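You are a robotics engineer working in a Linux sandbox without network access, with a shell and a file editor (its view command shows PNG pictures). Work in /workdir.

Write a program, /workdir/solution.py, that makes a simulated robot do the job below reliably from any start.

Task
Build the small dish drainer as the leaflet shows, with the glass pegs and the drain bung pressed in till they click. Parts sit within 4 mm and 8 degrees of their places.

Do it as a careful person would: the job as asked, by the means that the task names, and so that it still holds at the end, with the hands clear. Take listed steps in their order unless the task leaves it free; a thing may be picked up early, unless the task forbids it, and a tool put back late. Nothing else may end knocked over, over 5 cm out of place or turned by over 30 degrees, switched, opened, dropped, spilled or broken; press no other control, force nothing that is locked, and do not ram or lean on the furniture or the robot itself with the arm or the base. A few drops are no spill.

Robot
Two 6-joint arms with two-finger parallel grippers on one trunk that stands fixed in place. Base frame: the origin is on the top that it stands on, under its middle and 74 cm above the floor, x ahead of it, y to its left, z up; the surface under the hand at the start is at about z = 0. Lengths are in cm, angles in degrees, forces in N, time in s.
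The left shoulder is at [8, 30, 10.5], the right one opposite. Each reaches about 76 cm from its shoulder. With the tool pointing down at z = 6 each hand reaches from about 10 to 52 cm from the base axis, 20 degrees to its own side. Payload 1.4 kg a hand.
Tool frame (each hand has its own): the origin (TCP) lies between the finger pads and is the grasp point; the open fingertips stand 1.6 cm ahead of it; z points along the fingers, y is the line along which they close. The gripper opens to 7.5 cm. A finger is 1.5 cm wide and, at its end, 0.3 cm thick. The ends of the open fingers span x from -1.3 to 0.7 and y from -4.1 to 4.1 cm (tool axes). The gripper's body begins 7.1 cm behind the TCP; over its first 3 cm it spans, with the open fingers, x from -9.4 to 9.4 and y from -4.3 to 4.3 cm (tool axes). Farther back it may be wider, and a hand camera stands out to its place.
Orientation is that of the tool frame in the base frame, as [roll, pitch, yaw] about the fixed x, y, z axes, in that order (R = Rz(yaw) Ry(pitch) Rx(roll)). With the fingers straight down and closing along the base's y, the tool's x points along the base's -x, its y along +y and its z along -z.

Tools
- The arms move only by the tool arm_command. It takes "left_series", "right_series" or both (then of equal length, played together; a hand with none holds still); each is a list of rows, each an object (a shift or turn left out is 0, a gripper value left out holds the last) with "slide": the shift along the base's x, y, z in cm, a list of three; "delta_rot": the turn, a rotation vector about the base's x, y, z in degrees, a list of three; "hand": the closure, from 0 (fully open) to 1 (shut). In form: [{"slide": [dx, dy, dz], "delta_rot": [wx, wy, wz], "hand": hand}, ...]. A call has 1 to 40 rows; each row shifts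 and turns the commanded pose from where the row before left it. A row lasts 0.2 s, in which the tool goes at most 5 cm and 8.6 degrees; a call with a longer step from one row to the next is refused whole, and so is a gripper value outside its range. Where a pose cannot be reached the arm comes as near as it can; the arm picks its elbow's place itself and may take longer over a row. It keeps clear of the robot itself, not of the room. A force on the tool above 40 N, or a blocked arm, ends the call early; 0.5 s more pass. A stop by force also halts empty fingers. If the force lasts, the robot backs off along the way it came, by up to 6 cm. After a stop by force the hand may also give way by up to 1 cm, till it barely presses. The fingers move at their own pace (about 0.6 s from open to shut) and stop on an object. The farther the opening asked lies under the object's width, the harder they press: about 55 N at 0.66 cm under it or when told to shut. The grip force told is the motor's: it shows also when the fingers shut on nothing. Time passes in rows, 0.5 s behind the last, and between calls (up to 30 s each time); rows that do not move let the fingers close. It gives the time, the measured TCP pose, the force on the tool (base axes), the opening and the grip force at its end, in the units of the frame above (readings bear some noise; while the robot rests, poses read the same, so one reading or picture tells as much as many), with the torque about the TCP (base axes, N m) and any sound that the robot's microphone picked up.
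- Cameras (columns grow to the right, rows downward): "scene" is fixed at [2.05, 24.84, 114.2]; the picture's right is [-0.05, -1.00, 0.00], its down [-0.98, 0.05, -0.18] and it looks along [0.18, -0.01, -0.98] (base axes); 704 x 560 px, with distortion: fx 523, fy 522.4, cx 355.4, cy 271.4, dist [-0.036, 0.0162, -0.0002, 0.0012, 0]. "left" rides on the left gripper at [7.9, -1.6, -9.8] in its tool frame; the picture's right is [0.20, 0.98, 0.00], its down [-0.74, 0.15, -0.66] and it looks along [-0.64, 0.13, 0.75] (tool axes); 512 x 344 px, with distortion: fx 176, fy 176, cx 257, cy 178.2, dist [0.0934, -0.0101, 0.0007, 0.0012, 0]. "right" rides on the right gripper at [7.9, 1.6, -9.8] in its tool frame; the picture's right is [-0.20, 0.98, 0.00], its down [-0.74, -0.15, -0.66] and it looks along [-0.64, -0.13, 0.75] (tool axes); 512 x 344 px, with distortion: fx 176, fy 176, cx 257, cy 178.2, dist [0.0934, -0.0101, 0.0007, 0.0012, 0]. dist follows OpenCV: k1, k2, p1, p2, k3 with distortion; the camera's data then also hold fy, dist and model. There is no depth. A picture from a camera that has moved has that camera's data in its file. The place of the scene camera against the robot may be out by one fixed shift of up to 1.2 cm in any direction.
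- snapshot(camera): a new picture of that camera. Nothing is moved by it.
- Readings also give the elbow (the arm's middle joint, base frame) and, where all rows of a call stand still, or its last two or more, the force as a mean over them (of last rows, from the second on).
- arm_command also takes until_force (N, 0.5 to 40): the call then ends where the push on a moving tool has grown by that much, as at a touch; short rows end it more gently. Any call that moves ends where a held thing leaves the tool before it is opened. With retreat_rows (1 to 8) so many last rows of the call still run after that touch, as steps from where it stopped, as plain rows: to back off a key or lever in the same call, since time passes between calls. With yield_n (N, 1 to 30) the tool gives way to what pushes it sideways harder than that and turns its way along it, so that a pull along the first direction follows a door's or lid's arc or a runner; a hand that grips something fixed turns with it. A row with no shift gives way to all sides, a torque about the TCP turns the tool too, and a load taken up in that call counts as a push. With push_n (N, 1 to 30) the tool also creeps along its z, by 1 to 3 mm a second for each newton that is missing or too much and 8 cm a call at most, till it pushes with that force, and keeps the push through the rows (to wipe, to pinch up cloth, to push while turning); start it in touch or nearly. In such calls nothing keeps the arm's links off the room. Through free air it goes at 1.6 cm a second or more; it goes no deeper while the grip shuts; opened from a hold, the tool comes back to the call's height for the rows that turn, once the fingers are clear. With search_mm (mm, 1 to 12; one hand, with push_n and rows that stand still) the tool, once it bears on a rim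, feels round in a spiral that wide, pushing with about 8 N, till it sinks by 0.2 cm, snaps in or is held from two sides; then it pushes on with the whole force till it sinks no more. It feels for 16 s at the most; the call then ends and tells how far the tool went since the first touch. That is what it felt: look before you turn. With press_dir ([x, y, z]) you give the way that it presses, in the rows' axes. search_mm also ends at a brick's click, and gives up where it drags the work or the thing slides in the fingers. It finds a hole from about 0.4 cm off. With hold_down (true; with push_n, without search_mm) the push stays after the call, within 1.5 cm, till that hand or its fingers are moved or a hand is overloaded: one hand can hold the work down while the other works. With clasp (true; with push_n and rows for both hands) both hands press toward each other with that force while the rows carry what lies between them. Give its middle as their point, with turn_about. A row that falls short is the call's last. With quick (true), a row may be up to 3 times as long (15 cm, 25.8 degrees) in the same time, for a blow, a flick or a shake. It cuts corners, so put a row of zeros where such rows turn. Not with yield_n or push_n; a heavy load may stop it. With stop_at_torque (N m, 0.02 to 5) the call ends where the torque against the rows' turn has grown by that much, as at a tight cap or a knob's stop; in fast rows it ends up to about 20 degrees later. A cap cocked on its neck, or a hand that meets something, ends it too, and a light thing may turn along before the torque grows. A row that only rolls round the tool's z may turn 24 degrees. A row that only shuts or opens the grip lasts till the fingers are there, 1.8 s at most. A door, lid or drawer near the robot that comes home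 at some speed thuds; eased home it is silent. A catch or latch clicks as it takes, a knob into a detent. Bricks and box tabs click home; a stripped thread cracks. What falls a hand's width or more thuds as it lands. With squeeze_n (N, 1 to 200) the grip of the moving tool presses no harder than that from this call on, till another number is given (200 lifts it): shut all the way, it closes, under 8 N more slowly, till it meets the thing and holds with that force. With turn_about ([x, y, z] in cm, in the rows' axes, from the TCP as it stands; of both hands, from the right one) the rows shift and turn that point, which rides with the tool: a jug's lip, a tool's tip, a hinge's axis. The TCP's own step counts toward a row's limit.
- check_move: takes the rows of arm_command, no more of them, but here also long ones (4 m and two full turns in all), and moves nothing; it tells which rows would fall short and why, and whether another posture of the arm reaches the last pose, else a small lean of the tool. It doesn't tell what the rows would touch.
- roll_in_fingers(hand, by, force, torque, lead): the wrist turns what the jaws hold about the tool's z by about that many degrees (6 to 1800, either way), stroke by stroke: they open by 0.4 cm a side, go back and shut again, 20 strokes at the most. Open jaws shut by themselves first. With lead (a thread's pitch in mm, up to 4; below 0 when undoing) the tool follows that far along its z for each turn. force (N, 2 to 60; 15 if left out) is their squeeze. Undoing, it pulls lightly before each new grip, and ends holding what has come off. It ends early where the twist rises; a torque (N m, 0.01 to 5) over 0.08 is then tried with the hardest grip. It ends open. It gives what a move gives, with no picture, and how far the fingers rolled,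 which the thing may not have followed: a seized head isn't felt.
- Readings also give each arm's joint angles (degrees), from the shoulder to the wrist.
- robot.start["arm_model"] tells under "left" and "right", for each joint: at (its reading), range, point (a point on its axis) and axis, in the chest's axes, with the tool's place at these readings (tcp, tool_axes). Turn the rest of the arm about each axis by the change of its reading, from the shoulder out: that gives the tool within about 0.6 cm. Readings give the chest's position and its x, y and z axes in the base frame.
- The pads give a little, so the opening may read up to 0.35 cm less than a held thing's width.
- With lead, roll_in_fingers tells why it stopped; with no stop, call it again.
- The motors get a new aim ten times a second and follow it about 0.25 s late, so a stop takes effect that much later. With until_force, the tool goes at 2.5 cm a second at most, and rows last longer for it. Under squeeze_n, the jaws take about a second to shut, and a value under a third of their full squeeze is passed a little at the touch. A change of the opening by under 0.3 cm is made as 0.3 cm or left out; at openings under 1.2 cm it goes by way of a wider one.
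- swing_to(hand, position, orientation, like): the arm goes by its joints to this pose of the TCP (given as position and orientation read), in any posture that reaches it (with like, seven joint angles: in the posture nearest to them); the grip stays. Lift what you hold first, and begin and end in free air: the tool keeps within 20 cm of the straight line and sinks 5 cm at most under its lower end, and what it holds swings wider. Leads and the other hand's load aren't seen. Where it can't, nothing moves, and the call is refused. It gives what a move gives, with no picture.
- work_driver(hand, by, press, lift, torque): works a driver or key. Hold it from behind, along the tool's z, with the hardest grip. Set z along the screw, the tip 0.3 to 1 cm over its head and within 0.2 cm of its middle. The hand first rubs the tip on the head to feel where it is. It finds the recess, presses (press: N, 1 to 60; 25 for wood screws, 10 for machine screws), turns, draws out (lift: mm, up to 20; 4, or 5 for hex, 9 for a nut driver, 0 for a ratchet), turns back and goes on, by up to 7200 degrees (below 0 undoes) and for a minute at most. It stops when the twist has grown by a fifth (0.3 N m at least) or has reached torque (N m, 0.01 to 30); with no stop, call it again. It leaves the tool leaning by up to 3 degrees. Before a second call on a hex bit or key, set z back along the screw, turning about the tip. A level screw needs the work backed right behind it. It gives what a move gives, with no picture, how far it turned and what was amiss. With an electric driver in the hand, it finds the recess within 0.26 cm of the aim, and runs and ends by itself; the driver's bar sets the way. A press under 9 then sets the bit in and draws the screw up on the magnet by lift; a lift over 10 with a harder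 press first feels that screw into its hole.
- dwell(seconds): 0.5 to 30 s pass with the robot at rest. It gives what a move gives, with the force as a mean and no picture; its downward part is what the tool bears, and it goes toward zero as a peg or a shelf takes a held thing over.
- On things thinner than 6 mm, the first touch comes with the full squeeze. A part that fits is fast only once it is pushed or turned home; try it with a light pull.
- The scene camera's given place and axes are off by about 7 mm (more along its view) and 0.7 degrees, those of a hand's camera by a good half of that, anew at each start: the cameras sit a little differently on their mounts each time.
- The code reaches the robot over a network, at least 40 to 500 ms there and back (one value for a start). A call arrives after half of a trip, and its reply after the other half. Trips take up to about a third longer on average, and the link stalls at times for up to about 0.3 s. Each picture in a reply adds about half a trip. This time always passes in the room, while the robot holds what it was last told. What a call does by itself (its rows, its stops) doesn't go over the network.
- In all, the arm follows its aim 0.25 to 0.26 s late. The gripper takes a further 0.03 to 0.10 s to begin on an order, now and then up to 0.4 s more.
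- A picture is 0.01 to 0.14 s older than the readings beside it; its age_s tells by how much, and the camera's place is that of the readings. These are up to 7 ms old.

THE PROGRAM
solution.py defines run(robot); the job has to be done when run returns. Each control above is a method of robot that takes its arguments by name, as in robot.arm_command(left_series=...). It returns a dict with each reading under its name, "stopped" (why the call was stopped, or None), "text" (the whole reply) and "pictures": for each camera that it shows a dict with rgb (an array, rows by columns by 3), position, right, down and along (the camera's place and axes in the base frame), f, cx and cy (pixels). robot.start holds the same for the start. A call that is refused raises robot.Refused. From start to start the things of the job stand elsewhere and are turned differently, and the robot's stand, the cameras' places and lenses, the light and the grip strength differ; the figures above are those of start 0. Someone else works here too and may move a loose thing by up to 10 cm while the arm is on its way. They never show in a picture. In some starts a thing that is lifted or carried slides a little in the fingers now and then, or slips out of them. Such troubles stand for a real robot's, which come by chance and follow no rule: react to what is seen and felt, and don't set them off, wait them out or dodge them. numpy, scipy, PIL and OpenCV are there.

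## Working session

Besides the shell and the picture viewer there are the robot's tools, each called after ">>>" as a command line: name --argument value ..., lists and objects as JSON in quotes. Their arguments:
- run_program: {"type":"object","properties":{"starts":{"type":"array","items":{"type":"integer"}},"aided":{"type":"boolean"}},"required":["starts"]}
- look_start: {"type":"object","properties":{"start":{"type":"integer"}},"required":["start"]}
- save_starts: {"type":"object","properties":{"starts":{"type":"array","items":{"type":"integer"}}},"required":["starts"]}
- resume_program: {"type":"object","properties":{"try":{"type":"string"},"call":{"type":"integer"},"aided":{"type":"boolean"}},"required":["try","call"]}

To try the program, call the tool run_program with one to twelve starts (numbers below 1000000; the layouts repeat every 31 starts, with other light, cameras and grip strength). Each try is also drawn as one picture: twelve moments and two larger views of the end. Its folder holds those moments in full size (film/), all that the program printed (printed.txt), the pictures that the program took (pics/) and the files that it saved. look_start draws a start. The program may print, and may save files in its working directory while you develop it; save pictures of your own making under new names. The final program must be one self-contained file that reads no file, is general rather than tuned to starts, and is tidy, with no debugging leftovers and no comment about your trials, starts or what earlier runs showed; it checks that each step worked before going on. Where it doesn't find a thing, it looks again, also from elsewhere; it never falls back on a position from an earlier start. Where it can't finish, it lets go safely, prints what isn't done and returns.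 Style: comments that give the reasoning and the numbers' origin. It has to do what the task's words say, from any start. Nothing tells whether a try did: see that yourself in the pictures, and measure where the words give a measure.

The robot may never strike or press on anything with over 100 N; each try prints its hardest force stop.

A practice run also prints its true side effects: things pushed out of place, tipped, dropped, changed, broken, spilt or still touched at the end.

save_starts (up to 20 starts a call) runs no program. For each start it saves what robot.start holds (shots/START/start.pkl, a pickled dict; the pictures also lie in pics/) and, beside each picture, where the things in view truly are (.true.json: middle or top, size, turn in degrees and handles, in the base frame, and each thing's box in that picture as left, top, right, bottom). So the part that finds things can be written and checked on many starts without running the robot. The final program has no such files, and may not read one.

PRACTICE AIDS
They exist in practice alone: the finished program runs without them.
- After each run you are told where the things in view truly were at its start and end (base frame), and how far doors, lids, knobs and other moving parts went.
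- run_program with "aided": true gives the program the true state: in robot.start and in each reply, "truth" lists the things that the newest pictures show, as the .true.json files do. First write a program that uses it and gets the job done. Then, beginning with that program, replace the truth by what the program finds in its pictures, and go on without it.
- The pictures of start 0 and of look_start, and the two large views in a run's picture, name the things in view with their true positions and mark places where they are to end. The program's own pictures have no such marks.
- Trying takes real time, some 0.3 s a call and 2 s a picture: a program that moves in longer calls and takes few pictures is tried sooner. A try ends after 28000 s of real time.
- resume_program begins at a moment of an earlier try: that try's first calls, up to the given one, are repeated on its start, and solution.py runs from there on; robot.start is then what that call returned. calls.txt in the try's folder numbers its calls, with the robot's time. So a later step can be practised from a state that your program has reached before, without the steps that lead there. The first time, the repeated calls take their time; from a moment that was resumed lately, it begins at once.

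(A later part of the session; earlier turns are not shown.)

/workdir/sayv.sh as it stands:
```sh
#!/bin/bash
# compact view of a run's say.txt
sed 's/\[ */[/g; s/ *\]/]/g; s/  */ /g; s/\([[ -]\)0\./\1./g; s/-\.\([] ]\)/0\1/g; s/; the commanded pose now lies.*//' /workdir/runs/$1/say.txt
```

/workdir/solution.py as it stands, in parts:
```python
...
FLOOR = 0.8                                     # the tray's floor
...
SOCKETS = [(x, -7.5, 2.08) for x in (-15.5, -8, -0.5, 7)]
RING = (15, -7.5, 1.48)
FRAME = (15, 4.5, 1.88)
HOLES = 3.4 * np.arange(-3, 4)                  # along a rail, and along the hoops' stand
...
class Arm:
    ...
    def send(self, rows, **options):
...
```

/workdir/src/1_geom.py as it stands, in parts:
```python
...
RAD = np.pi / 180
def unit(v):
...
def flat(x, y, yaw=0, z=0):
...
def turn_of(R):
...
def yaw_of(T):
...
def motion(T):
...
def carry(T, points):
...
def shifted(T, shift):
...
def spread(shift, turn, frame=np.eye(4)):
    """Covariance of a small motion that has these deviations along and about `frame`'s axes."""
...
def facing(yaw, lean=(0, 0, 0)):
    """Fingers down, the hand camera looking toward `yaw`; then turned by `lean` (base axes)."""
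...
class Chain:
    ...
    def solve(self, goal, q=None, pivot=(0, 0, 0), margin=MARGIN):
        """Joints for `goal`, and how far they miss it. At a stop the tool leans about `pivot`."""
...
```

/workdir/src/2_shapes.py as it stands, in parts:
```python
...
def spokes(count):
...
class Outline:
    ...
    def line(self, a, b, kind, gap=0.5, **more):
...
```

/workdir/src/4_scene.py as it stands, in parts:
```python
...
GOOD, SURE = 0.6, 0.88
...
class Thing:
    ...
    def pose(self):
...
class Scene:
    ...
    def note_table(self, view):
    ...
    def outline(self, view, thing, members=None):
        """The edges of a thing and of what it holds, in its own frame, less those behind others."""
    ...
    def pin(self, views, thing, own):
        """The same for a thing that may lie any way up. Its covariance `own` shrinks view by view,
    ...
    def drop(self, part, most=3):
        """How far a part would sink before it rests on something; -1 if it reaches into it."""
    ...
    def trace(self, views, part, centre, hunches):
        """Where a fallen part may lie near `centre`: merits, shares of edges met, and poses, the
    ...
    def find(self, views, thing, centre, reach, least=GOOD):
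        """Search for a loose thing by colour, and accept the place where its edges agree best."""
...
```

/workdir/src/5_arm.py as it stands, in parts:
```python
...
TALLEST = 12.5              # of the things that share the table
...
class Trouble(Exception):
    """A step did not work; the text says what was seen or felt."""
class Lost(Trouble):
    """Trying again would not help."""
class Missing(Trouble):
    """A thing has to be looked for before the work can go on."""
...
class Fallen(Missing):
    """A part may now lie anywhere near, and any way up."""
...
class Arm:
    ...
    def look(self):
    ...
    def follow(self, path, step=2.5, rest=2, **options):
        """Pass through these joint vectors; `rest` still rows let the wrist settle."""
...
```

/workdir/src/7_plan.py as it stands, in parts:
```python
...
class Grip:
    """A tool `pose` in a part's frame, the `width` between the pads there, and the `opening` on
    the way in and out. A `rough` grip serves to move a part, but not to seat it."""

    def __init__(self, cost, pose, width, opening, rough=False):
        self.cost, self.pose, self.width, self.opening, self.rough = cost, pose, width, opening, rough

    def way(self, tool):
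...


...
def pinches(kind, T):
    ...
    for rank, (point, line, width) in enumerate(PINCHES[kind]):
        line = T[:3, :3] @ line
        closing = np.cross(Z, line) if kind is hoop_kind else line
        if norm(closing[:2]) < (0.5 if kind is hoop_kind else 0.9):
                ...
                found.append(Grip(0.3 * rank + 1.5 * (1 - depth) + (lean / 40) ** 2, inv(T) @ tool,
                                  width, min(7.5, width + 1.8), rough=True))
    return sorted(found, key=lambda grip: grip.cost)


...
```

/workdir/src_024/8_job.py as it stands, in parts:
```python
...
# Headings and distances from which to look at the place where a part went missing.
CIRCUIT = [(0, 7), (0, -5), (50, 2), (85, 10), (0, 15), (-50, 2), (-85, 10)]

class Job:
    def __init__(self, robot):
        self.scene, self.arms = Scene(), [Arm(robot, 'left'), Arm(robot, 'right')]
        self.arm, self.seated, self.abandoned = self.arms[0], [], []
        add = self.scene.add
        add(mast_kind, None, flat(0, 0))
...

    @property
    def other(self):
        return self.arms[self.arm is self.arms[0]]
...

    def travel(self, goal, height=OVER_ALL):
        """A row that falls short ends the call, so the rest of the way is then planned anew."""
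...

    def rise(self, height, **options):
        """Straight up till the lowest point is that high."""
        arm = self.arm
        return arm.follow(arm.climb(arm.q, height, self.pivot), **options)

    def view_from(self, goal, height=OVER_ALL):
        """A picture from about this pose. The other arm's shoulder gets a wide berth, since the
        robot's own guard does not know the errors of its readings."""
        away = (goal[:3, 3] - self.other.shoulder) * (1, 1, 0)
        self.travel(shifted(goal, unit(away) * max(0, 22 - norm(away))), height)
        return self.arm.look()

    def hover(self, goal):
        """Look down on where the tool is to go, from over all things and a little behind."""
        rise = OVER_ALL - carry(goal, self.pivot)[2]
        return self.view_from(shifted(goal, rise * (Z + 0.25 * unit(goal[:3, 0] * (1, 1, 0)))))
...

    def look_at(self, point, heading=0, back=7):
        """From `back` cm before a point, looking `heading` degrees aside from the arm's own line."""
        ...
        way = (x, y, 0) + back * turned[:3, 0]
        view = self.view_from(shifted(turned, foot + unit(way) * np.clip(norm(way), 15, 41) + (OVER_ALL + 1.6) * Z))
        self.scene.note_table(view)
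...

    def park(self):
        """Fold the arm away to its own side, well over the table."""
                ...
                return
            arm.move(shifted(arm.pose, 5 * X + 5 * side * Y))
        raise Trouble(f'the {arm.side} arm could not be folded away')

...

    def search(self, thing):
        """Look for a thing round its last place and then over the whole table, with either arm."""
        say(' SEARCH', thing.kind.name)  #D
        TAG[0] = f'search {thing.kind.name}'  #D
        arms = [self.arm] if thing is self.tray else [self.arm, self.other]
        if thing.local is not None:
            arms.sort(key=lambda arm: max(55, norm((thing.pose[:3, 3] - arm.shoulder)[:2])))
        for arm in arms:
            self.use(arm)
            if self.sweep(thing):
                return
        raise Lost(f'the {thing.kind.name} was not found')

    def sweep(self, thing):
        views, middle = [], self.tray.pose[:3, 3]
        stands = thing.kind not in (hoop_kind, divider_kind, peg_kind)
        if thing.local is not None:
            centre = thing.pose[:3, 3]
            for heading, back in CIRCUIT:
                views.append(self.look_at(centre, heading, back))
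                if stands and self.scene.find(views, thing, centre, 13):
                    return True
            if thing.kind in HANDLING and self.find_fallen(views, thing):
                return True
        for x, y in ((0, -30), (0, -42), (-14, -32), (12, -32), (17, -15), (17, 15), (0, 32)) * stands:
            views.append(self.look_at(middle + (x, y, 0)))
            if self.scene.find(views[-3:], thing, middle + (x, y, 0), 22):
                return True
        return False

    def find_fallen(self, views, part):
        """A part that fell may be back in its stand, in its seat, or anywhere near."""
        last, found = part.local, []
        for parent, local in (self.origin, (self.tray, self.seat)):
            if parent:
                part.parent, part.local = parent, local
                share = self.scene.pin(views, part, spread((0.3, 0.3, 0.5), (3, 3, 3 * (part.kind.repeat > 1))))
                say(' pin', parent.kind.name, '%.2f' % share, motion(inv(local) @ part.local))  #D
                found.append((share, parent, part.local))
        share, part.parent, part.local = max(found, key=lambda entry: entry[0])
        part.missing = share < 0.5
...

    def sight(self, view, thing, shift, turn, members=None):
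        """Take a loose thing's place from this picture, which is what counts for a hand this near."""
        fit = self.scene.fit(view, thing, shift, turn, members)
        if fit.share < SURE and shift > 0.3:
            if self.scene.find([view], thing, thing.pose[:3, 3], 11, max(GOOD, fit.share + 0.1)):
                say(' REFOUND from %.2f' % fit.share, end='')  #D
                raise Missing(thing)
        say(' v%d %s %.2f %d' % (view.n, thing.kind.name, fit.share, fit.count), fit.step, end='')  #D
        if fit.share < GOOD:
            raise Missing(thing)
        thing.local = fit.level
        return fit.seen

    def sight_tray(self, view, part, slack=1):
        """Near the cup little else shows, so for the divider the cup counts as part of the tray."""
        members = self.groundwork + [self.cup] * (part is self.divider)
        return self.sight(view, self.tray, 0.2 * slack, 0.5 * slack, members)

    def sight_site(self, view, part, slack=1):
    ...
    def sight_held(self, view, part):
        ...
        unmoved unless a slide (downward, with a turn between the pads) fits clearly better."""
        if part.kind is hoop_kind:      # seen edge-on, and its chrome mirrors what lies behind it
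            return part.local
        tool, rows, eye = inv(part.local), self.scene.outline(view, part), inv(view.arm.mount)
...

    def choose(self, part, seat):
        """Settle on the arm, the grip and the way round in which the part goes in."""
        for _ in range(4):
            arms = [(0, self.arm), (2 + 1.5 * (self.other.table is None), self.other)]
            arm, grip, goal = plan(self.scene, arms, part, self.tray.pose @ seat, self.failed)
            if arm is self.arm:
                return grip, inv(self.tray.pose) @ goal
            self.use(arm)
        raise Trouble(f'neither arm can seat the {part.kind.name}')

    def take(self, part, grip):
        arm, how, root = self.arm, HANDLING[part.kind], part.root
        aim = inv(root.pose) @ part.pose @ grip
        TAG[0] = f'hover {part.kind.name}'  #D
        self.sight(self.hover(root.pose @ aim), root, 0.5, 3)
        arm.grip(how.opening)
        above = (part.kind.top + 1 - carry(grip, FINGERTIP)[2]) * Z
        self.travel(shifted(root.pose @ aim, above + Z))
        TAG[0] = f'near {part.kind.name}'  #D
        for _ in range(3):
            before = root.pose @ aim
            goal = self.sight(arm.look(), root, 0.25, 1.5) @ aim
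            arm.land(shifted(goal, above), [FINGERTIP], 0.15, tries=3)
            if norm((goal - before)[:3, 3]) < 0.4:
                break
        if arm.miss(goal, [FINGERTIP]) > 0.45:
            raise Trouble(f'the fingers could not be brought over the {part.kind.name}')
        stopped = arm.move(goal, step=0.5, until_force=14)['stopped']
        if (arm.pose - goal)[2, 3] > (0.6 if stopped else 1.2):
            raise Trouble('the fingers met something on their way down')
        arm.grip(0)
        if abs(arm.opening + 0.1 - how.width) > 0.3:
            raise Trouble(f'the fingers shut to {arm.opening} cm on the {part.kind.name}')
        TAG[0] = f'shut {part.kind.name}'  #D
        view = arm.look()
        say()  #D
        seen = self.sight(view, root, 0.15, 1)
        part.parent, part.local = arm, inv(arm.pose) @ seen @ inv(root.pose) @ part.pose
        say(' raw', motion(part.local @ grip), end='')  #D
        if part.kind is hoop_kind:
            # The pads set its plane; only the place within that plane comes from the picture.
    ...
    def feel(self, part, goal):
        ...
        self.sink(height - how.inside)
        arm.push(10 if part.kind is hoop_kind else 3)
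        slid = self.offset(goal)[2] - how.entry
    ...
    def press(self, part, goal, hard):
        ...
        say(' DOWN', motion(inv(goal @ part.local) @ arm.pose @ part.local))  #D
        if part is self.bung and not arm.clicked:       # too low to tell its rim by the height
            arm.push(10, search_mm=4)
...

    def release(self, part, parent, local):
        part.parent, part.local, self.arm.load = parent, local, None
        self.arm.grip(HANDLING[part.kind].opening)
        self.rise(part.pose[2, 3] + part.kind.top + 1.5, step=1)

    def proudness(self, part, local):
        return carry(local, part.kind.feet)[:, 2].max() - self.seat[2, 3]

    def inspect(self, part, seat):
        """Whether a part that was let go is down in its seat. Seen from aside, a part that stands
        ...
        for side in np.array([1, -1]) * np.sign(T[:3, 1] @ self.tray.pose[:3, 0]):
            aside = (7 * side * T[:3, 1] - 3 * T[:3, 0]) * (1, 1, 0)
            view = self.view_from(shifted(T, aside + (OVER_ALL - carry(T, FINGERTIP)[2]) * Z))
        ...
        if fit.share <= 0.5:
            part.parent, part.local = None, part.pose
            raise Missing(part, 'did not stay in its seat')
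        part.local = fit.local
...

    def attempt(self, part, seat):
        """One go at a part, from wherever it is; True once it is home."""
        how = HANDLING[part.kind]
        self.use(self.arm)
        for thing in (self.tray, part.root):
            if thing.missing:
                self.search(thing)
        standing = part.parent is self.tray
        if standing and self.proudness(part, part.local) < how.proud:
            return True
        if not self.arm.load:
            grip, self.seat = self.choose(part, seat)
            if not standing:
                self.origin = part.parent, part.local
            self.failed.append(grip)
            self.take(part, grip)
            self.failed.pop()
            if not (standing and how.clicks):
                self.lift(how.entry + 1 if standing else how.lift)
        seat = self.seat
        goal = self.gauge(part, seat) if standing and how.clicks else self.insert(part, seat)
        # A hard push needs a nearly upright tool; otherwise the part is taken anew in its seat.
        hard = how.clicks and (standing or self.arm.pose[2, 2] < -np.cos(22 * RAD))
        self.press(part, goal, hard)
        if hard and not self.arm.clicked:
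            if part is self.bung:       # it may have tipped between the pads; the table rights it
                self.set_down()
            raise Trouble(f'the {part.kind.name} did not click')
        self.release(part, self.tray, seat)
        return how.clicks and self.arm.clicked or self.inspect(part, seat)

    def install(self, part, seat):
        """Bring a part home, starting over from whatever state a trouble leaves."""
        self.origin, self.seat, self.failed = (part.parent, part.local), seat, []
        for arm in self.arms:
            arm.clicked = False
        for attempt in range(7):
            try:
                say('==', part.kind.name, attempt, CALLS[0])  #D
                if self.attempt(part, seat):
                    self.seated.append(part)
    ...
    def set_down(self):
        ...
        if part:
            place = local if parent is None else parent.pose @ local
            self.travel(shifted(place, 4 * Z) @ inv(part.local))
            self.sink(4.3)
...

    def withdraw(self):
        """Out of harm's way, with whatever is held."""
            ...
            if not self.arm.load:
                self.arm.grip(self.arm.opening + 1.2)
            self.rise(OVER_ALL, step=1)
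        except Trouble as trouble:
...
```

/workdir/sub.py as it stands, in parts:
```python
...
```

```bash
cd /workdir && python3 - <<'E'
from sub import *
sub(8,"CIRCUIT = [(0, 7), (0, -5), (50, 2), (85, 10), (0, 15), (-50, 2), (-85, 10)]",
      "CIRCUIT = [(0, 5), (0, -6), (48, 4), (90, 7), (0, 14), (-48, 4), (-90, 7)]")
between(8,"    def travel(self, goal","    def rise(",'''    def overhang(self, tool):
        """How far a part that is held askew hangs below the pivot."""
        part = self.arm.load
        if not (part and part.fallen):
            return 0
        return (tool @ part.local)[2, 3] - carry(tool @ part.local, part.kind.grains)[:, 2].min()

    def step_clear(self):
        """Away from the nearer of the mast and the other shoulder, where the robot's guard may
        have stopped the hand."""
        T = self.arm.pose
        away = min(((T[:3, 3] - point) * (1, 1, 0) for point in (0 * X, self.other.shoulder)), key=norm)
        self.arm.move(shifted(T, 5 * unit(away)))

    def travel(self, goal, height=OVER_ALL):
        """A row that falls short ends the call, so the rest of the way is then planned anew."""
        arm = self.arm
        end = arm.chain.solve(goal, pivot=self.pivot)[0]
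        height += max(self.overhang(goal), self.overhang(arm.pose))
        for _ in range(2):
            reply = arm.follow(arm.route(end, height, self.pivot), rest=3)
            if reply['stopped']:
                raise Trouble(f"the arm was stopped on its way ({reply['stopped']})")
            if 'out of reach' not in reply['text']:
                return
            if 'would meet' in reply['text'] and carry(arm.pose, self.pivot)[2] > TALLEST:
                self.step_clear()

''')
sub(8,'''        return arm.follow(arm.climb(arm.q, height, self.pivot), **options)''',
      '''        return arm.follow(arm.climb(arm.q, height + self.overhang(arm.pose), self.pivot), **options)''')
between(8,"    def view_from(","    def hover(",'''    def view_from(self, goal, height=OVER_ALL):
        """A picture from about this pose. The mast and the other arm's shoulder get a wide berth,
        since the robot's own guard does not know the errors of its readings."""
        for point, berth in ((0 * X, 16), (self.other.shoulder, 22)):
            away = (goal[:3, 3] - point) * (1, 1, 0)
            goal = shifted(goal, unit(away) * max(0, berth - norm(away)))
        self.travel(goal, height)
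        return self.arm.look()

''')
sub(8,'''    def look_at(self, point, heading=0, back=7):''','''    def look_at(self, point, heading=0, back=7, height=OVER_ALL):''')
sub(8,"15, 41) + (OVER_ALL + 1.6) * Z))","15, 41) + (height + 1.6) * Z))")
sub(8,'''            arm.move(shifted(arm.pose, 5 * X + 5 * side * Y))
''','''            self.step_clear()
''')
between(8,"    def search(self, thing):","    @property\n    def groundwork",'''    def search(self, thing):
        """Look for a thing round its last place and then over the whole table, with either arm."""
        say(' SEARCH', thing.kind.name)  #D
        TAG[0] = f'search {thing.kind.name}'  #D
        arms = [self.arm] if thing is self.tray else [self.arm, self.other]
        if thing.local is not None:
            arms.sort(key=lambda arm: max(55, norm((thing.pose[:3, 3] - arm.shoulder)[:2])))
        for arm in arms:
            self.use(arm)
            arm.grip(7.5)
            if self.hunt(thing) if thing.fallen else self.sweep(thing):
                return
        raise Lost(f'the {thing.kind.name} was not found')

    def sweep(self, thing):
        """For a thing that stands on the table as it should. A part may also have been upset."""
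        views, middle = [], self.tray.pose[:3, 3]
        if thing.local is not None:
            centre = thing.pose[:3, 3]
            for heading, back in CIRCUIT:
                views.append(self.look_at(centre, heading, back))
                if self.scene.find(views, thing, centre, 13):
                    return True
        for x, y in ((0, -30), (0, -42), (-14, -32), (12, -32), (17, -15), (17, 15), (0, 32)):
            views.append(self.look_at(middle + (x, y, 0)))
            if self.scene.find(views[-3:], thing, middle + (x, y, 0), 22):
                return True
        return thing.kind in HANDLING and thing.local is not None and self.hunt(thing)

    def hunt(self, part):
        """For a part that fell. The camera circles the place, and then the likeliest places that
        this shows or else those round about, till it has had a close and convincing sight."""
        scene, kind, last = self.scene, part.kind, part.pose
        homes = [(parent, local) for parent, local in (self.origin, (self.tray, self.seat)) if parent]
        hunches = [parent.pose @ local for parent, local in homes]
        hunches.append(shifted(last, -scene.drop(part, 30) * Z))
        first = centre = carry(last, kind.middle)
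        visited, best = [], (-np.inf, 0, last)
        for _ in range(5):
            height = max(OVER_ALL, 11 + 0.6 * kind.top)
            views = [self.look_at(centre, heading, back, height) for heading, back in CIRCUIT]
            found = scene.trace(views, part, centre, hunches + [best[2]] * bool(visited))
            visited.append(centre)
            say(' TRACE v%d' % views[0].n, centre, *['%.0f/%.2f %s %s' % (m, s, carry(T, kind.middle).round(1), T[:3, 2]) for m, s, T in found[:3]])  #D
            places = [carry(T, kind.middle) for _, _, T in found]
            best = max(best, found[0], key=lambda entry: entry[0])
            if best is found[0] and best[1] > 0.72 and norm((places[0] - centre)[:2]) < 7:
                break
            centre = next(place for place in places[:4] + list(first + 14 * spokes(6)) + [first]
                          if place is first or min(norm((place - old)[:2]) for old in visited) >= 7)
        part.local, part.missing = (best[2], False) if best[1] > 0.5 else (last, True)
        if not part.missing:
            self.settle(part, homes)
        return not part.missing

    def settle(self, part, homes):
        """A part that was found may be back in its stand, or in its seat. The pictures put things
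        a little low, so otherwise its height is taken from what it rests on."""
        T, kind = part.pose, part.kind
        part.fallen = not upright(T)
        for parent, local in homes * upright(T):
            off = inv(parent.pose @ local) @ T
            off = off @ flat(0, 0, -kind.repeat * round(yaw_of(off) / kind.repeat))
            if norm(off[:2, 3]) < 0.5 and abs(yaw_of(off)) < 5 and off[2, 3] < HANDLING[kind].entry - 0.3:
                part.parent, part.local = parent, local @ off if parent is self.tray else local
                say(' HOME', parent.kind.name, motion(off))  #D
                return
        sink = self.scene.drop(part)
        if abs(sink) < 0.8:
            part.local = shifted(T, -sink * Z)
        say(' LIES', carry(part.pose, kind.middle), part.pose[:3, 2], 'sink %.2f' % sink)  #D

''')
between(8,"    def sight(self, view","    def sight_tray(",'''    def sight(self, view, thing, shift, turn, members=None):
        """Take a loose thing's place from this picture, which is what counts for a hand this near."""
        fit = self.scene.fit(view, thing, shift, turn, members)
        say(' v%d %s %.2f %d' % (view.n, thing.kind.name, fit.share, fit.count), fit.step, end='')  #D
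        # A leaning hand may have too little of it in view, and it sees a hoop only edge-on.
        if fit.count < 12 or thing.kind is hoop_kind:
            return thing.pose
        if fit.share < SURE and shift > 0.2 and thing is not self.tray and abs(thing.pose[2, 3]) < 0.3:
            before = thing.pose
            if self.scene.find([view], thing, before[:3, 3], 11, max(GOOD, fit.share + 0.1)):
                say(' REFOUND from %.2f' % fit.share, end='')  #D
                raise Missing(thing)
        if fit.share < GOOD:
            raise Missing(thing)
        thing.local = fit.level
        return fit.seen

''')
sub(8,'''        if part.kind is hoop_kind:      # seen edge-on, and its chrome mirrors what lies behind it
            return part.local''','''        if part.kind is hoop_kind and not self.grip.rough:
            return part.local           # seen edge-on, and its chrome mirrors what lies behind it''')
between(8,"    def choose(self, part, seat):","    @property\n    def feet",'''    def choose(self, part, seat):
        """Settle on the arm, the grip and the way round in which the part goes in. If it cannot go
        in as it lies, this gives a place on the table from which it can."""
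        for _ in range(4):
            arms = [(0, self.arm), (2 + 1.5 * (self.other.table is None), self.other)]
            planner = Planner(self.scene, arms, part, self.tray.pose @ seat, self.failed)
            direct = planner.to_seat()
            arm, self.grip, goal = direct or planner.to_table() or (None,) * 3
            if arm is self.arm:
                self.way_out = planner.way_out(self.grip) if self.grip.rough else None
                if direct:
                    self.seat = inv(self.tray.pose) @ goal
                return None if direct else goal
            if arm:
                self.use(arm)
            else:
                break
        raise Lost(f'neither arm can take the {part.kind.name} as it lies')

    def reach(self, part):
        """Bring the open fingers down round a part that stands upright."""
        arm, grip, root = self.arm, self.grip, part.root
        aim = inv(root.pose) @ part.pose @ grip.pose
        TAG[0] = f'hover {part.kind.name}'  #D
        self.sight(self.hover(root.pose @ aim), root, 0.5, 3)
        arm.grip(grip.opening)
        above = (part.kind.top + 1 - carry(grip.pose, FINGERTIP)[2]) * Z
        self.travel(shifted(root.pose @ aim, above + Z))
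        TAG[0] = f'near {part.kind.name}'  #D
        for _ in range(3):
            before = root.pose @ aim
            goal = self.sight(arm.look(), root, 0.25, 1.5) @ aim
            arm.land(shifted(goal, above), [FINGERTIP], 0.15, tries=3)
            if norm((goal - before)[:3, 3]) < 0.4:
                break
        if arm.miss(goal, [FINGERTIP]) > 0.45:
            raise Trouble(f'the fingers could not be brought over the {part.kind.name}')
        stopped = arm.move(goal, step=0.5, until_force=14)['stopped']
        if (arm.pose - goal)[2, 3] > (0.6 if stopped else 1.2):
            raise Trouble('the fingers met something on their way down')

    def stoop(self, part):
        """The same for a part that lies. The fingertips go on till they touch what it lies on, or
        3 mm past their place; then the load is taken off them, so that they can shut."""
        arm, goal = self.arm, part.pose @ self.grip.pose
        back = self.grip.way(goal)
        arm.grip(self.grip.opening)
        self.travel(shifted(goal, 4 * back))
        arm.land(shifted(goal, 2 * back), [FINGERTIP], 0.2, tries=2)
        arm.move(shifted(goal, 0.3 * Z), step=0.5, until_force=10)
        if (arm.pose - goal)[2, 3] < 1:
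            self.sink((arm.pose - goal)[2, 3] + 0.4)
        say(' stoop', motion(inv(goal) @ arm.pose), (arm.pose - goal)[:3, 3], arm.force)  #D

    def take(self, part):
        arm, grip, root = self.arm, self.grip, part.root
        (self.stoop if grip.rough else self.reach)(part)
        arm.grip(0)
        if abs(arm.opening + 0.1 - grip.width) > (0.25 + 0.15 * grip.width if grip.rough else 0.3) or arm.opening < 0.15:
            raise Fallen(part, f'was not between the fingers, which shut to {arm.opening} cm')
        TAG[0] = f'shut {part.kind.name}'  #D
        view = arm.look()
        say()  #D
        if grip.rough:      # the pads have pushed it about on what it lies on
            level = inv(part.pose) @ pose(carry(arm.pose, FINGERTIP))
            fits = self.scene.pin([view], part, spread((0.3, 0.3, 0.1), (1, 1, 3), level))
            say(' pinched %.2f %d' % (fits[0].share, fits[0].count), end='')  #D
            seen = part.pose
        else:
            seen = self.sight(view, root, 0.15, 1) @ inv(root.pose) @ part.pose
        part.parent, part.local = arm, inv(arm.pose) @ seen
        say(' raw', motion(part.local @ grip.pose), end='')  #D
        if grip.rough or part.kind is hoop_kind:
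            # The pads set its plane; only the place within that plane comes from the picture.
            x, _, z, roll, pitch, yaw = motion(part.local @ grip.pose)
            wire = part.local[:3, :3] @ grip.wire       # but a wire can sit at any turn about itself
            part.local = pose((x, 0, z), pitch * Y + wire * (wire @ (roll, 0, yaw))) @ inv(grip.pose)
        arm.load, arm.width, self.holds = part, arm.opening, [part.local]
        say(' shut', arm.opening, motion(part.local @ grip.pose), 'axis', arm.pose[:3, 2], 'x', arm.pose[:3, 0], arm.q)  #D

    def extract(self, part):
        """Free a part that was pinched where it lay, and see how it has settled between the pads."""
        arm, tool = self.arm, inv(part.local)
        for shift in self.way_out:
            if shift.any():
                arm.move(shifted(arm.pose, shift), step=0.5, until_force=15)
        self.rise(OVER_ALL, step=1.2)
        TAG[0] = f'held {part.kind.name}'  #D
        view, before = arm.look(), part.local
        own = spread((0.2, 0.03, 0.2), (1, 4, 1), tool @ pose(FINGERTIP))
        fits = self.scene.pin([view], part, own + spread(0, 3 * self.grip.wire, pose(carry(tool, FINGERTIP))))
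        say(' inhand v%d %.2f %d' % (view.n, fits[0].share, fits[0].count), motion(part.local @ inv(before)), arm.opening)  #D
        self.holds = [part.local]

''')
sub(8,"arm.push(10 if part.kind is hoop_kind else 3)","arm.push(10 if part.kind is hoop_kind and not part.fallen else 3)")
sub(8,"        if part is self.bung and not arm.clicked:  ","        if self.grip.rough:\n            VERBOSE[0] = False  #D\n            return\n        if part is self.bung and not arm.clicked:  ")
between(8,"    def release(self","    def proudness(",'''    def release(self, part, parent, local):
        arm, way = self.arm, self.grip.way(self.arm.pose)
        part.parent, part.local, part.fallen, arm.load = parent, local, False, None
        arm.grip(self.grip.opening)
        if self.grip.rough:
            arm.move(shifted(arm.pose, 3.5 * way), step=0.7)
        self.rise(carry(part.pose, part.kind.grains)[:, 2].max() + 1.75, step=1)

''')
sub(8,'''            part.parent, part.local = None, part.pose
            raise Missing(part, 'did not stay in its seat')''','''            raise Fallen(part, 'did not stay in its seat')''')
sub(8,'''            aside = (7 * side * T[:3, 1] - 3 * T[:3, 0]) * (1, 1, 0)''','''            aside = (7 * side * T[:3, 1] - 3 * T[:3, 0]) * (1, 1, 0)''')
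between(8,"    def attempt(self","    def withdraw(",'''    def attempt(self, part, seat):
        """One go at a part, from wherever it is; True once it is home."""
        how = HANDLING[part.kind]
        self.use(self.arm)
        for thing in (self.tray, part.root):
            if thing.missing:
                self.search(thing)
        standing = part.parent is self.tray
        if standing and self.proudness(part, part.local) < how.proud:
            return True
        if not self.arm.load:
            self.stopover = self.choose(part, seat)
            if not standing:
                self.origin = part.parent, part.local
            self.failed.append(self.grip)
            self.take(part)
            if self.grip.rough:
                self.extract(part)
            elif not (standing and how.clicks):
                self.lift(how.entry + 1 if standing else how.lift)
            self.failed.pop()
        if self.stopover is not None:
            self.set_down(None, self.stopover)
            return False
        seat = self.seat
        goal = self.gauge(part, seat) if standing and how.clicks else self.insert(part, seat)
        # A hard push needs a nearly upright tool; otherwise the part is taken anew in its seat.
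        hard = how.clicks and (standing or self.arm.pose[2, 2] < -np.cos(22 * RAD))
        self.press(part, goal, hard)
        if hard and not self.arm.clicked:
            if part is self.bung:       # it may have tipped between the pads; the table rights it
                self.set_down(*self.origin)
            raise Trouble(f'the {part.kind.name} did not click')
        self.release(part, self.tray, seat)
        return how.clicks and self.arm.clicked or self.inspect(part, seat)

    def install(self, part, seat):
        """Bring a part home, starting over from whatever state a trouble leaves."""
        self.origin, self.seat, self.failed = (part.parent, part.local), seat, []
        for arm in self.arms:
            arm.clicked = False
        for attempt in range(12):
            try:
                say('==', part.kind.name, attempt, CALLS[0])  #D
                if self.attempt(part, seat):
                    self.seated.append(part)
                    return
                say('NOTE not home')  #D
            except Lost as trouble:
                say('\\nTROUBLE', trouble)  #D
                print(f'Giving up: {trouble}.')
                break
            except Trouble as trouble:
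                say('\\nTROUBLE', trouble)  #D
                VERBOSE[0] = False  #D
                print(f'Starting over: {trouble}.')
                self.withdraw()
        self.abandoned.append(part)
        try:
            if self.arm.load:
                self.set_down(*self.origin)
        except Trouble as trouble:
            raise Lost(f'{trouble} while the {part.kind.name} was being put back') from None

    def set_down(self, parent, local):
        """Let the held part go at this place, once it bears on it. A part that was held askew
        settles in its own way and has to be looked for afterwards."""
        arm, part = self.arm, self.arm.load
        place, askew = local if parent is None else parent.pose @ local, part.fallen
        TAG[0] = f'set down {part.kind.name}'  #D
        self.travel(shifted(place, 3 * Z) @ inv(part.local))
        arm.land(shifted(place, 1.5 * Z) @ inv(part.local), [self.pivot], 0.3, tries=1)
        self.sink(2.2)
        arm.push(2)
        say(' SET', motion(inv(place) @ arm.pose @ part.local), arm.force)  #D
        self.release(part, parent, local)
        part.fallen = part.missing = askew

''')
sub(8,'''                self.arm.grip(self.arm.opening + 1.2)
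''','''                self.arm.grip(self.arm.opening + 1.2)
''')
sub(7,'''    the way in and out. A `rough` grip serves to move a part, but not to seat it."""

    def __init__(self, cost, pose, width, opening, rough=False):
        self.cost, self.pose, self.width, self.opening, self.rough = cost, pose, width, opening, rough
''','''    the way in and out. A `rough` grip is made on a fallen part, wherever that can be reached; it
    may be on a straight `wire`, which runs in that direction."""

    def __init__(self, cost, pose, width, opening, rough=False, wire=0 * Z):
        self.cost, self.pose, self.width, self.opening = cost, pose, width, opening
        self.rough, self.wire = rough, wire
''')
sub(7,'''        line = T[:3, :3] @ line
''','''        wire, line = line * (kind is hoop_kind), T[:3, :3] @ line
''')
sub(7,"width, min(7.5, width + 1.8), rough=True))","width, min(7.5, width + 1.8), True, wire))")
E
grep -n "def inspect" -A24 src/8_job.py
```

```text
520:    def inspect(self, part, seat):
521-        """Whether a part that was let go is down in its seat. Seen from aside, a part that stands
522-        proud shows it; a doubt is settled from the other side."""
523-        T, fits = self.arm.pose, []
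524-        TAG[0] = f'placed {part.kind.name}'  #D
525-        for side in np.array([1, -1]) * np.sign(T[:3, 1] @ self.tray.pose[:3, 0]):
526-            aside = (7 * side * T[:3, 1] - 3 * T[:3, 0]) * (1, 1, 0)
527-            view = self.view_from(shifted(T, aside + (OVER_ALL - carry(T, FINGERTIP)[2]) * Z))
528-            fit = Fit(view, self.scene.outline(view, part),
529-                      inv(view.camera) @ self.sight_tray(view, part, 2) @ seat,
530-                      spread((0.12, 0.12, 0.45), (1, 1.5, 0.7 * (part.kind.repeat > 1))))
531-            fit.local = seat @ inv(fit.guess) @ fit.pose
532-            height = self.proudness(part, fit.local)
533-            say(' placed %.2f %d' % (fit.share, fit.count), fit.step, 'height %.2f' % height)  #D
534-            if fit.share > 0.5 and height < HANDLING[part.kind].proud:
535-                return True
536-            fits.append(fit)
537-        fit = max(fits, key=lambda fit: fit.share)
538-        if fit.share <= 0.5:
539-            raise Fallen(part, 'did not stay in its seat')
540-        part.local = fit.local
541-        return False
542-
543-    def attempt(self, part, seat):
544-        """One go at a part, from wherever it is; True once it is home."""
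```

```bash
cd /workdir && python3 - <<'E'
from sub import *
sub(8,"if fit.share < SURE and shift > 0.2 and thing is not self.tray and abs(thing.pose[2, 3]) < 0.3:\n            before = thing.pose\n            if self.scene.find([view], thing, before[:3, 3], 11,",
      "if fit.share < SURE and shift > 0.2 and abs(thing.pose[2, 3]) < 0.3:\n            if self.scene.find([view], thing, thing.pose[:3, 3], 11,")
sub(8,"if norm(off[:2, 3]) < 0.5 and abs(yaw_of(off)) < 5 and off[2, 3]","if norm(off[:2, 3]) < 0.5 and norm(turn_of(off)) < 7 and off[2, 3]")
sub(8,"for parent, local in homes * upright(T):","for parent, local in homes:")
sub(8,'''        if abs(arm.opening + 0.1 - grip.width) > (0.25 + 0.15 * grip.width if grip.rough else 0.3) or arm.opening < 0.15:
''','''        if abs(arm.opening + 0.1 - grip.width) > 0.3 + 0.12 * grip.width * grip.rough or arm.opening < 0.1:
''')
between(8,"        view, before = arm.look(), part.local","    @property\n    def feet",'''        view, tip = arm.look(), tool @ pose(FINGERTIP)
        doubt = spread((0.2, 0.03, 0.2), (1, 4, 1), tip) + spread(0, 3 * self.grip.wire, pose(tip[:3, 3]))
        fit = Fit(view, self.scene.outline(view, part), inv(arm.mount) @ part.local, doubt)
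        say(' inhand v%d %.2f %d' % (view.n, fit.share, fit.count), motion(arm.mount @ fit.pose @ tool), arm.opening)  #D
        if fit.share > 0.5:
            part.local = arm.mount @ fit.pose
        self.holds = [part.local]

''')
between(8,"    def release(self","    def proudness(",'''    def let_go(self, opening, height):
        """Fingers that came in aslant leave the same way before they rise."""
        arm = self.arm
        arm.grip(opening)
        if self.grip and self.grip.rough:
            arm.move(shifted(arm.pose, 3.5 * self.grip.way(arm.pose)), step=0.7)
        self.rise(height, step=1)

    def release(self, part, parent, local):
        part.parent, part.local, part.fallen, self.arm.load = parent, local, False, None
        self.let_go(self.grip.opening, carry(part.pose, part.kind.grains)[:, 2].max() + 1.75)

''')
sub(8,'''            if not self.arm.load:
                self.arm.grip(self.arm.opening + 1.2)
            self.rise(OVER_ALL, step=1)
''','''            if self.arm.load:
                self.rise(OVER_ALL, step=1)
            else:
                self.let_go(self.arm.opening + 1.2, OVER_ALL)
''')
sub(8,"        self.arm, self.seated, self.abandoned = self.arms[0], [], []\n","        self.arm, self.grip, self.seated, self.abandoned = self.arms[0], None, [], []\n")
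sub(8,'''    def inspect(self, part, seat):
        """Whether a part that was let go is down in its seat. Seen from aside, a part that stands
        proud shows it; a doubt is settled from the other side."""
        T, fits = self.arm.pose, []
''','''    def inspect(self, part, T):
        """Whether a part that was let go is down in its seat. Seen from beside the tool pose `T`, a
        part that stands proud shows it; a doubt is settled from the other side."""
        seat, fits = self.seat, []
''')
sub(8,'''        standing = part.parent is self.tray
        if standing and self.proudness(part, part.local) < how.proud:
            return True
''','''        standing = part.parent is self.tray
        if standing and not how.clicks and self.inspect(part, self.toward(part.pose[:3, 3])):
            return True
''')
sub(8,"        return how.clicks and self.arm.clicked or self.inspect(part, seat)","        return how.clicks and self.arm.clicked or not self.grip.rough and self.inspect(part, self.arm.pose)")
between(8,"    def look_at(self","    def park(",'''    def toward(self, point, heading=0):
        """The tool at a point, its camera looking `heading` degrees aside from the arm's own line."""
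        x, y, _ = point - self.arm.shoulder
        return shifted(facing(np.arctan2(y, x) / RAD + heading), point)

    def look_at(self, point, heading=0, back=7, height=OVER_ALL):
        """From `back` cm before a point, as far as the arm has room and reach."""
        T, foot = self.toward(point, heading), self.arm.shoulder * (1, 1, 0)
        way = (point + back * T[:3, 0] - foot) * (1, 1, 0)
        T[:3, 3] = foot + unit(way) * np.clip(norm(way), 15, 41) + (height + 1.6) * Z
        view = self.view_from(T)
        self.scene.note_table(view)
        return view

''')
sub(8,'''once it bears on it. A part that was held askew
        settles in its own way and has to be looked for afterwards."""''','''once it bears on it. On the bare table it settles in
        its own way, and has to be looked at afterwards."""''')
sub(8,"        place, askew = local if parent is None else parent.pose @ local, part.fallen\n","        place = local if parent is None else parent.pose @ local\n")
sub(8,"part.fallen = part.missing = askew","part.fallen = part.missing = parent is None")
sub(8,'''        if self.grip.rough:
            VERBOSE[0] = False  #D
            return
''','''        if self.grip.rough:     # a pinch would give; if need be the part is taken anew in its seat
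            VERBOSE[0] = False  #D
            return
''')
sub(8,"hard = how.clicks and (standing or self.arm.pose[2, 2] < -np.cos(22 * RAD))","hard = how.clicks and not self.grip.rough and (standing or self.arm.pose[2, 2] < -np.cos(22 * RAD))")
E
for r in runs/01[5-9]* runs/02[0-3]*; do grep -B2 -H "slipped out\|left the tool" $r/say.txt | grep -B1 "slipped out" | sed 's/  */ /g' | cut -c1-250; done 2>/dev/null | head -50
```

```text
runs/021_start22/say.txt-
runs/021_start22/say.txt:TROUBLE the cup slipped out of the fingers
runs/021_start8/say.txt-
runs/021_start8/say.txt:TROUBLE the rail slipped out of the fingers
runs/023_start34/say.txt-
runs/023_start34/say.txt:TROUBLE the rail slipped out of the fingers
runs/023_start44/say.txt-
runs/023_start44/say.txt:TROUBLE the hoop slipped out of the fingers
runs/023_start51/say.txt-
runs/023_start51/say.txt:TROUBLE the bung slipped out of the fingers
--
runs/023_start51/say.txt-
runs/023_start51/say.txt:TROUBLE the bung slipped out of the fingers
runs/023_start52/say.txt- L0.35
runs/023_start52/say.txt:TROUBLE the rail slipped out of the fingers
```

```bash
cd /workdir && for r in 021_start22 021_start8 023_start34 023_start44 023_start51 023_start52; do echo "# $r"; ./sayv.sh $r | grep -B3 "slipped out" | cut -c1-170; done; grep -h "left the tool\|heard" runs/02[0-3]*/say.txt | grep -v snap | sed 's/  */ /g' | cut -c1-260 | head; tail -5 runs/023_start34/calls.txt | cut -c1-300
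```

```text
# 021_start22
 v79 cup .86 148 [.18 -.01 .1 -.36 .05 .13] v80 cup .88 148 [.02 -.2 .03 -.34 .04 .16] L0.07
 v81 cup .70 135 [.04 -.15 -.01 -.51 -.02 .26] raw [.04 -.01 .02 -.07 .18 -.39] shut 5.54 [.04 -.01 .02 -.07 .18 -.39] axis [.32 -.03 -.95] x [-.94 .1 -.32] [62.64 -.59 1

TROUBLE the cup slipped out of the fingers
# 021_start8
 v18 rail .99 212 [-.03 -.3 .09 -.38 .01 -.24] v19 rail 1.00 132 [0 -.18 .11 -.07 .03 .25] L0.13
 v20 rail .93 108 [-.08 -.2 .09 -.3 .29 -.02] raw [-.03 0 .08 -.33 -.13 .25] shut 2.14 [-.03 0 .08 -.33 -.13 .25] axis [0 0 -1.] x [.03 1. 0] [24.31 34.77 83.05 62.45 89.

TROUBLE the rail slipped out of the fingers
# 023_start34
 v11 rail 1.00 145 [-.07 -.27 .09 -.04 -.12 -.31] v12 rail 1.00 144 [-.02 -.06 .15 -.01 -.19 -.07] L0.21 L0.10
 v13 rail .97 124 [.3 -.14 .37 -.04 -.32 .11] raw [-.15 -.02 .21 -.44 -.04 .02] shut 2.16 [-.15 -.02 .21 -.44 -.04 .02] axis [. .18 -.98] x [.03 -.98 -.18] [-32.33 49.14 

TROUBLE the rail slipped out of the fingers
# 023_start44
 v46 hoop stand .92 330 [.09 .08 -.2 .37 -.24 .1] v47 hoop stand .90 325 [.11 .16 -.2 .42 -.11 -.06] L0.28 L0.07
 v48 hoop stand .93 244 [-.01 .29 -.2 .4 -.12 -.08] raw [-.1 -.11 .11 -.02 .49 -.16] shut .49 [-.1 . .11 . .49 .] axis [. .02 -1.] x [.11 -.99 -.02] [-64.77 16.56 94.33 6

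TROUBLE the hoop slipped out of the fingers
# 023_start51
 v115 bung 1.00 52 [.02 -.3 -.11 .05 .03 -.01] v116 bung 1.00 47 [.15 -.11 -.12 .03 -.01 .02] L0.26 L0.06
 v117 bung .90 31 [-.13 -.07 -.11 . .1 -.04] raw [.18 0 .05 -.22 .29 .02] shut 1.26 [.18 0 .05 -.22 .29 .02] axis [0 -.01 -1.] x [-.17 .98 0] [80.55 30.26 87.86 63.93 86.

TROUBLE the bung slipped out of the fingers
--
 L0.30 L0.04 >521 t1218 l p [19.32 16.9 5.05] z [.35 -.03 -.94] F [.3 -1.2 .8] op 1.06 {'until_force': 4} stopped in row 7 (left hand): the force on the tool changed by a
 PECK [.13 .02] [.06 -.03 .78 .23 -.02 -.04] [.3 -1.2 .8] 1.06

TROUBLE the bung slipped out of the fingers
# 023_start52
 v15 base .82 129 [-.04 .04 .03 .05 .07 .12] held .90 .98 103 [-.01 .02 .03 .08 -.04 .16] [-.05 . .07 .01 .3 .3] off [-.2 .01 4.28 -.25 .07 .75]
 L0.15 v16 base .74 107 [-.1 -.02 -.01 -.2 .03 .02] held .90 .94 107 [-.01 .01 .03 .09 -.05 .12] [-.03 .01 .06 .11 .07 .18] off [-.2 .04 3.23 -.42 .52 .14]
 L0.35
TROUBLE the rail slipped out of the fingers
639 1386.4 s arm_command
640 1387.6 s arm_command
641 1389.7 s arm_command
642 1398.5 s arm_command
643 1400.0 s arm_command
```

```bash
cd /workdir && cat > ex10.py <<'E'

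DROP = dict(rail=.5, hoop=.6, cup=.6, divider=.8, peg=.5, bung=.8)
class Ex(Job):
    def insert(self, part, seat):
        rng, arm, how = self.rng, self.arm, HANDLING[part.kind]
        if part in self.tested or rng.random() > DROP[part.kind.name]:
            self.tested.append(part)
            return super().insert(part, seat)
        self.tested.append(part)
        stage = rng.choice(3, p=(.35, .45, .2))
        self.lift(rng.uniform(.3, 2.5))
        goal = shifted(self.tray.pose @ seat, (how.entry + rng.uniform(.5, 2.5)) * Z) @ inv(part.local)
        if stage:
            path = arm.route(arm.chain.solve(goal, pivot=self.pivot)[0], OVER_ALL, self.pivot)
            arm.follow(path if stage == 2 else path[:int(len(path) * rng.uniform(.1, .8)) + 1])
        say(' DROP', part.kind.name, stage, part.pose[:3, 3], 'c%d' % CALLS[0])
        arm.load = None
        arm.grip(self.grip.width + 1); arm.send([{}] * 3)
        raise Fallen(part, 'was dropped')
    def build(self):
        self.rng = rng = np.random.default_rng(int(self.arm.robot.start['pictures']['left']['rgb'].sum()))
        self.tested = []
        self.survey()
        def pick(parts, way):
            return max((part for part in parts if part not in self.seated + self.abandoned),
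                       key=lambda part: -99 if part.root.local is None else part.pose[:3, 3] @ way)
        for y in (9, 0):
            self.install(pick(self.rails, Y), flat(-4.5, y, 0, FLOOR))
        if not self.abandoned:
            k = rng.integers(0, 6)
            for x in HOLES[k:k + 2]:
                self.install(pick(self.hoops, X), flat(x - 4.5, 4.5, 90, FLOOR))
        self.install(self.cup, flat(*FRAME[:2], 0, FLOOR))
        if self.cup in self.seated:
            self.install(self.divider, flat(*FRAME[:2], 0, FLOOR + 0.4))
        for x, y, _ in SOCKETS[1:3]:
            self.install(pick(self.pegs, -X), flat(x, y, 0, FLOOR))
        self.install(self.bung, flat(*RING[:2], 0, FLOOR))
Job = Ex
E
./build.sh src/dev.py ex10.py && python3 -m pyflakes solution.py 2>/dev/null | head; grep -n "how.width\|how.opening\|\.opening\b" src/8_job.py | head -20
```

```text
2277 solution.py
340:        arm.grip(grip.opening)
361:        arm.grip(self.grip.opening)
373:        if abs(arm.opening + 0.1 - grip.width) > 0.3 + 0.12 * grip.width * grip.rough or arm.opening < 0.1:
374:            raise Fallen(part, f'was not between the fingers, which shut to {arm.opening} cm')
392:        arm.load, arm.width, self.holds = part, arm.opening, [part.local]
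393:        say(' shut', arm.opening, motion(part.local @ grip.pose), 'axis', arm.pose[:3, 2], 'x', arm.pose[:3, 0], arm.q)  #D
406:        say(' inhand v%d %.2f %d' % (view.n, fit.share, fit.count), motion(arm.mount @ fit.pose @ tool), arm.opening)  #D
476:            say(' PECK', aim.best[:2], np.r_[offset, turn_of(inv(goal @ part.local) @ arm.pose @ part.local)], arm.force, arm.opening)  #D
524:        self.let_go(self.grip.opening, carry(part.pose, part.kind.grains)[:, 2].max() + 1.75)
636:                self.let_go(self.arm.opening + 1.2, OVER_ALL)
```

>>> run_program --starts '[63,69]' --aided true

```text
start 63: the program ran to its end; ended at 1155 s after 591 calls; force stops 2, the hardest at 46 N; side effects: none; picture: runs/025_start63/film.png
truly, at the start (base frame, cm): drainer base middle [26.7, 31.4, 1.2], turned -91.0 degrees; drainer rail middle [42.9, 47.7, 0.9], turned -88.0 degrees; drainer rail middle [44.8, 12.3, 0.9], turned -92.0 degrees; plate hoop middle [12.7, 63.9, 5.1], turned -5.0 degrees; plate hoop middle [16.1, 63.6, 5.1], turned -5.0 degrees; plate hoop middle [19.5, 63.3, 5.1], turned -5.0 degrees; plate hoop middle [22.8, 63.0, 5.1], turned -5.0 degrees; plate hoop middle [26.2, 62.8, 5.1], turned -5.0 degrees; plate hoop middle [29.6, 62.5, 5.1], turned -5.0 degrees; plate hoop middle [33.0, 62.2, 5.1], turned -5.0 degrees; cutlery cup middle [19.4, 4.5, 4.3], turned -87.0 degrees; cup divider middle [25.8, -5.5, 5.7], turned -83.0 degrees; glass peg middle [32.9, 6.3, 5.6], turned -90.0 degrees; glass peg middle [38.5, 6.3, 5.6], turned -90.0 degrees; glass peg middle [32.9, 0.7, 5.6], turned -90.0 degrees; glass peg middle [38.5, 0.7, 5.6], turned -90.0 degrees
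truly, at the end (base frame, cm): drainer base middle [26.7, 31.4, 1.2], turned -91.0 degrees; drainer rail middle [35.7, 35.8, 1.7], turned -91.0 degrees; drainer rail middle [26.7, 35.9, 1.7], turned 89.0 degrees; plate hoop middle [12.7, 63.9, 5.1], turned -5.0 degrees; plate hoop middle [31.2, 35.9, 5.5], turned -91.0 degrees; plate hoop middle [30.9, 33.8, 5.8], turned 6.0 degrees; cutlery cup middle [30.9, 16.3, 5.1], turned -91.0 degrees; cup divider middle [29.4, 0.2, 1.3], turned 14.0 degrees; glass peg middle [19.4, 39.6, 6.1], turned -70.0 degrees; glass peg middle [39.2, 6.0, 5.6], turned -88.0 degrees; glass peg middle [19.2, 32.1, 6.1], turned -41.0 degrees; glass peg middle [39.4, 0.4, 5.6], turned -88.0 degrees; drain bung middle [19.0, 16.5, 2.2], turned -126.0 degrees; seal ring middle [18.0, -43.0, 1.0], turned -90.0 degrees; seal ring middle [18.0, -52.0, 1.0], turned -90.0 degrees; seal rest middle [18.0, -43.0, 0.4], turned -90.0 degrees
Starting over: the rail was dropped.
Starting over: the hoop was dropped.
Starting over: the hoop was not between the fingers, which shut to 0.0 cm.
Giving up: neither arm can take the hoop as it lies.
Starting over: the divider was dropped.
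Giving up: neither arm can take the divider as it lies.
Starting over: the peg was dropped.
Starting over: the bung was dropped.
Not done: hoop, hoop, hoop, hoop, hoop, hoop, peg, peg, divider.

start 69: the program ran to its end; ended at 1695 s after 820 calls; force stops 0; side effects: none; picture: runs/025_start69/film.png
truly, at the start (base frame, cm): drainer base middle [25.3, 31.8, 1.2], turned -91.0 degrees; drainer rail middle [43.7, 49.7, 0.9], turned -89.0 degrees; drainer rail middle [44.0, 17.0, 0.9], turned -90.0 degrees; plate hoop middle [11.2, 62.4, 5.1], turned -1.0 degrees; plate hoop middle [14.6, 62.4, 5.1], turned -1.0 degrees; plate hoop middle [21.4, 62.3, 5.1], turned -1.0 degrees; plate hoop middle [24.8, 62.2, 5.1], turned -1.0 degrees; plate hoop middle [28.2, 62.1, 5.1], turned -1.0 degrees; plate hoop middle [31.6, 62.1, 5.1], turned -1.0 degrees; cutlery cup middle [21.1, 4.9, 4.3], turned -99.0 degrees; cup divider middle [31.0, -6.7, 5.7], turned -98.0 degrees; glass peg middle [33.8, 7.7, 5.6], turned -106.0 degrees; glass peg middle [39.2, 6.1, 5.6], turned -106.0 degrees; glass peg middle [32.3, 2.3, 5.6], turned -106.0 degrees; glass peg middle [37.6, 0.8, 5.6], turned -106.0 degrees; drain bung middle [9.7, 5.2, 1.3], turned -52.0 degrees
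truly, at the end (base frame, cm): drainer base middle [25.3, 31.8, 1.2], turned -91.0 degrees; drainer rail middle [32.2, 36.2, 1.9], turned -89.0 degrees; drainer rail middle [25.3, 36.3, 1.7], turned 89.0 degrees; plate hoop middle [11.2, 62.4, 5.1], turned -1.0 degrees; plate hoop middle [14.6, 62.4, 5.1], turned -1.0 degrees; plate hoop middle [31.6, 62.1, 5.1], turned -1.0 degrees; cutlery cup middle [29.4, 16.8, 5.1], turned -91.0 degrees; cup divider middle [29.4, -19.0, 2.4], turned -12.0 degrees; glass peg middle [17.8, 32.4, 6.1], turned -86.0 degrees; glass peg middle [39.9, 5.7, 5.6], turned -106.0 degrees; glass peg middle [17.9, 39.9, 6.1], turned 110.0 degrees; glass peg middle [38.3, 0.3, 5.6], turned -106.0 degrees; drain bung middle [17.5, 16.9, 2.2], turned 8.0 degrees; seal ring middle [18.0, -43.0, 1.0], turned -90.0 degrees; seal ring middle [18.0, -52.0, 1.0], turned -90.0 degrees; seal rest middle [18.0, -43.0, 0.4], turned -90.0 degrees
Starting over: the rail was dropped.
Giving up: neither arm can take the rail as it lies.
Starting over: the rail was dropped.
Starting over: the divider was dropped.
Giving up: neither arm can take the divider as it lies.
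Starting over: the peg was dropped.
Starting over: the peg was dropped.
Starting over: the bung was dropped.
Not done: rail, hoop, hoop, hoop, hoop, hoop, hoop, hoop, peg, peg, divider.
```

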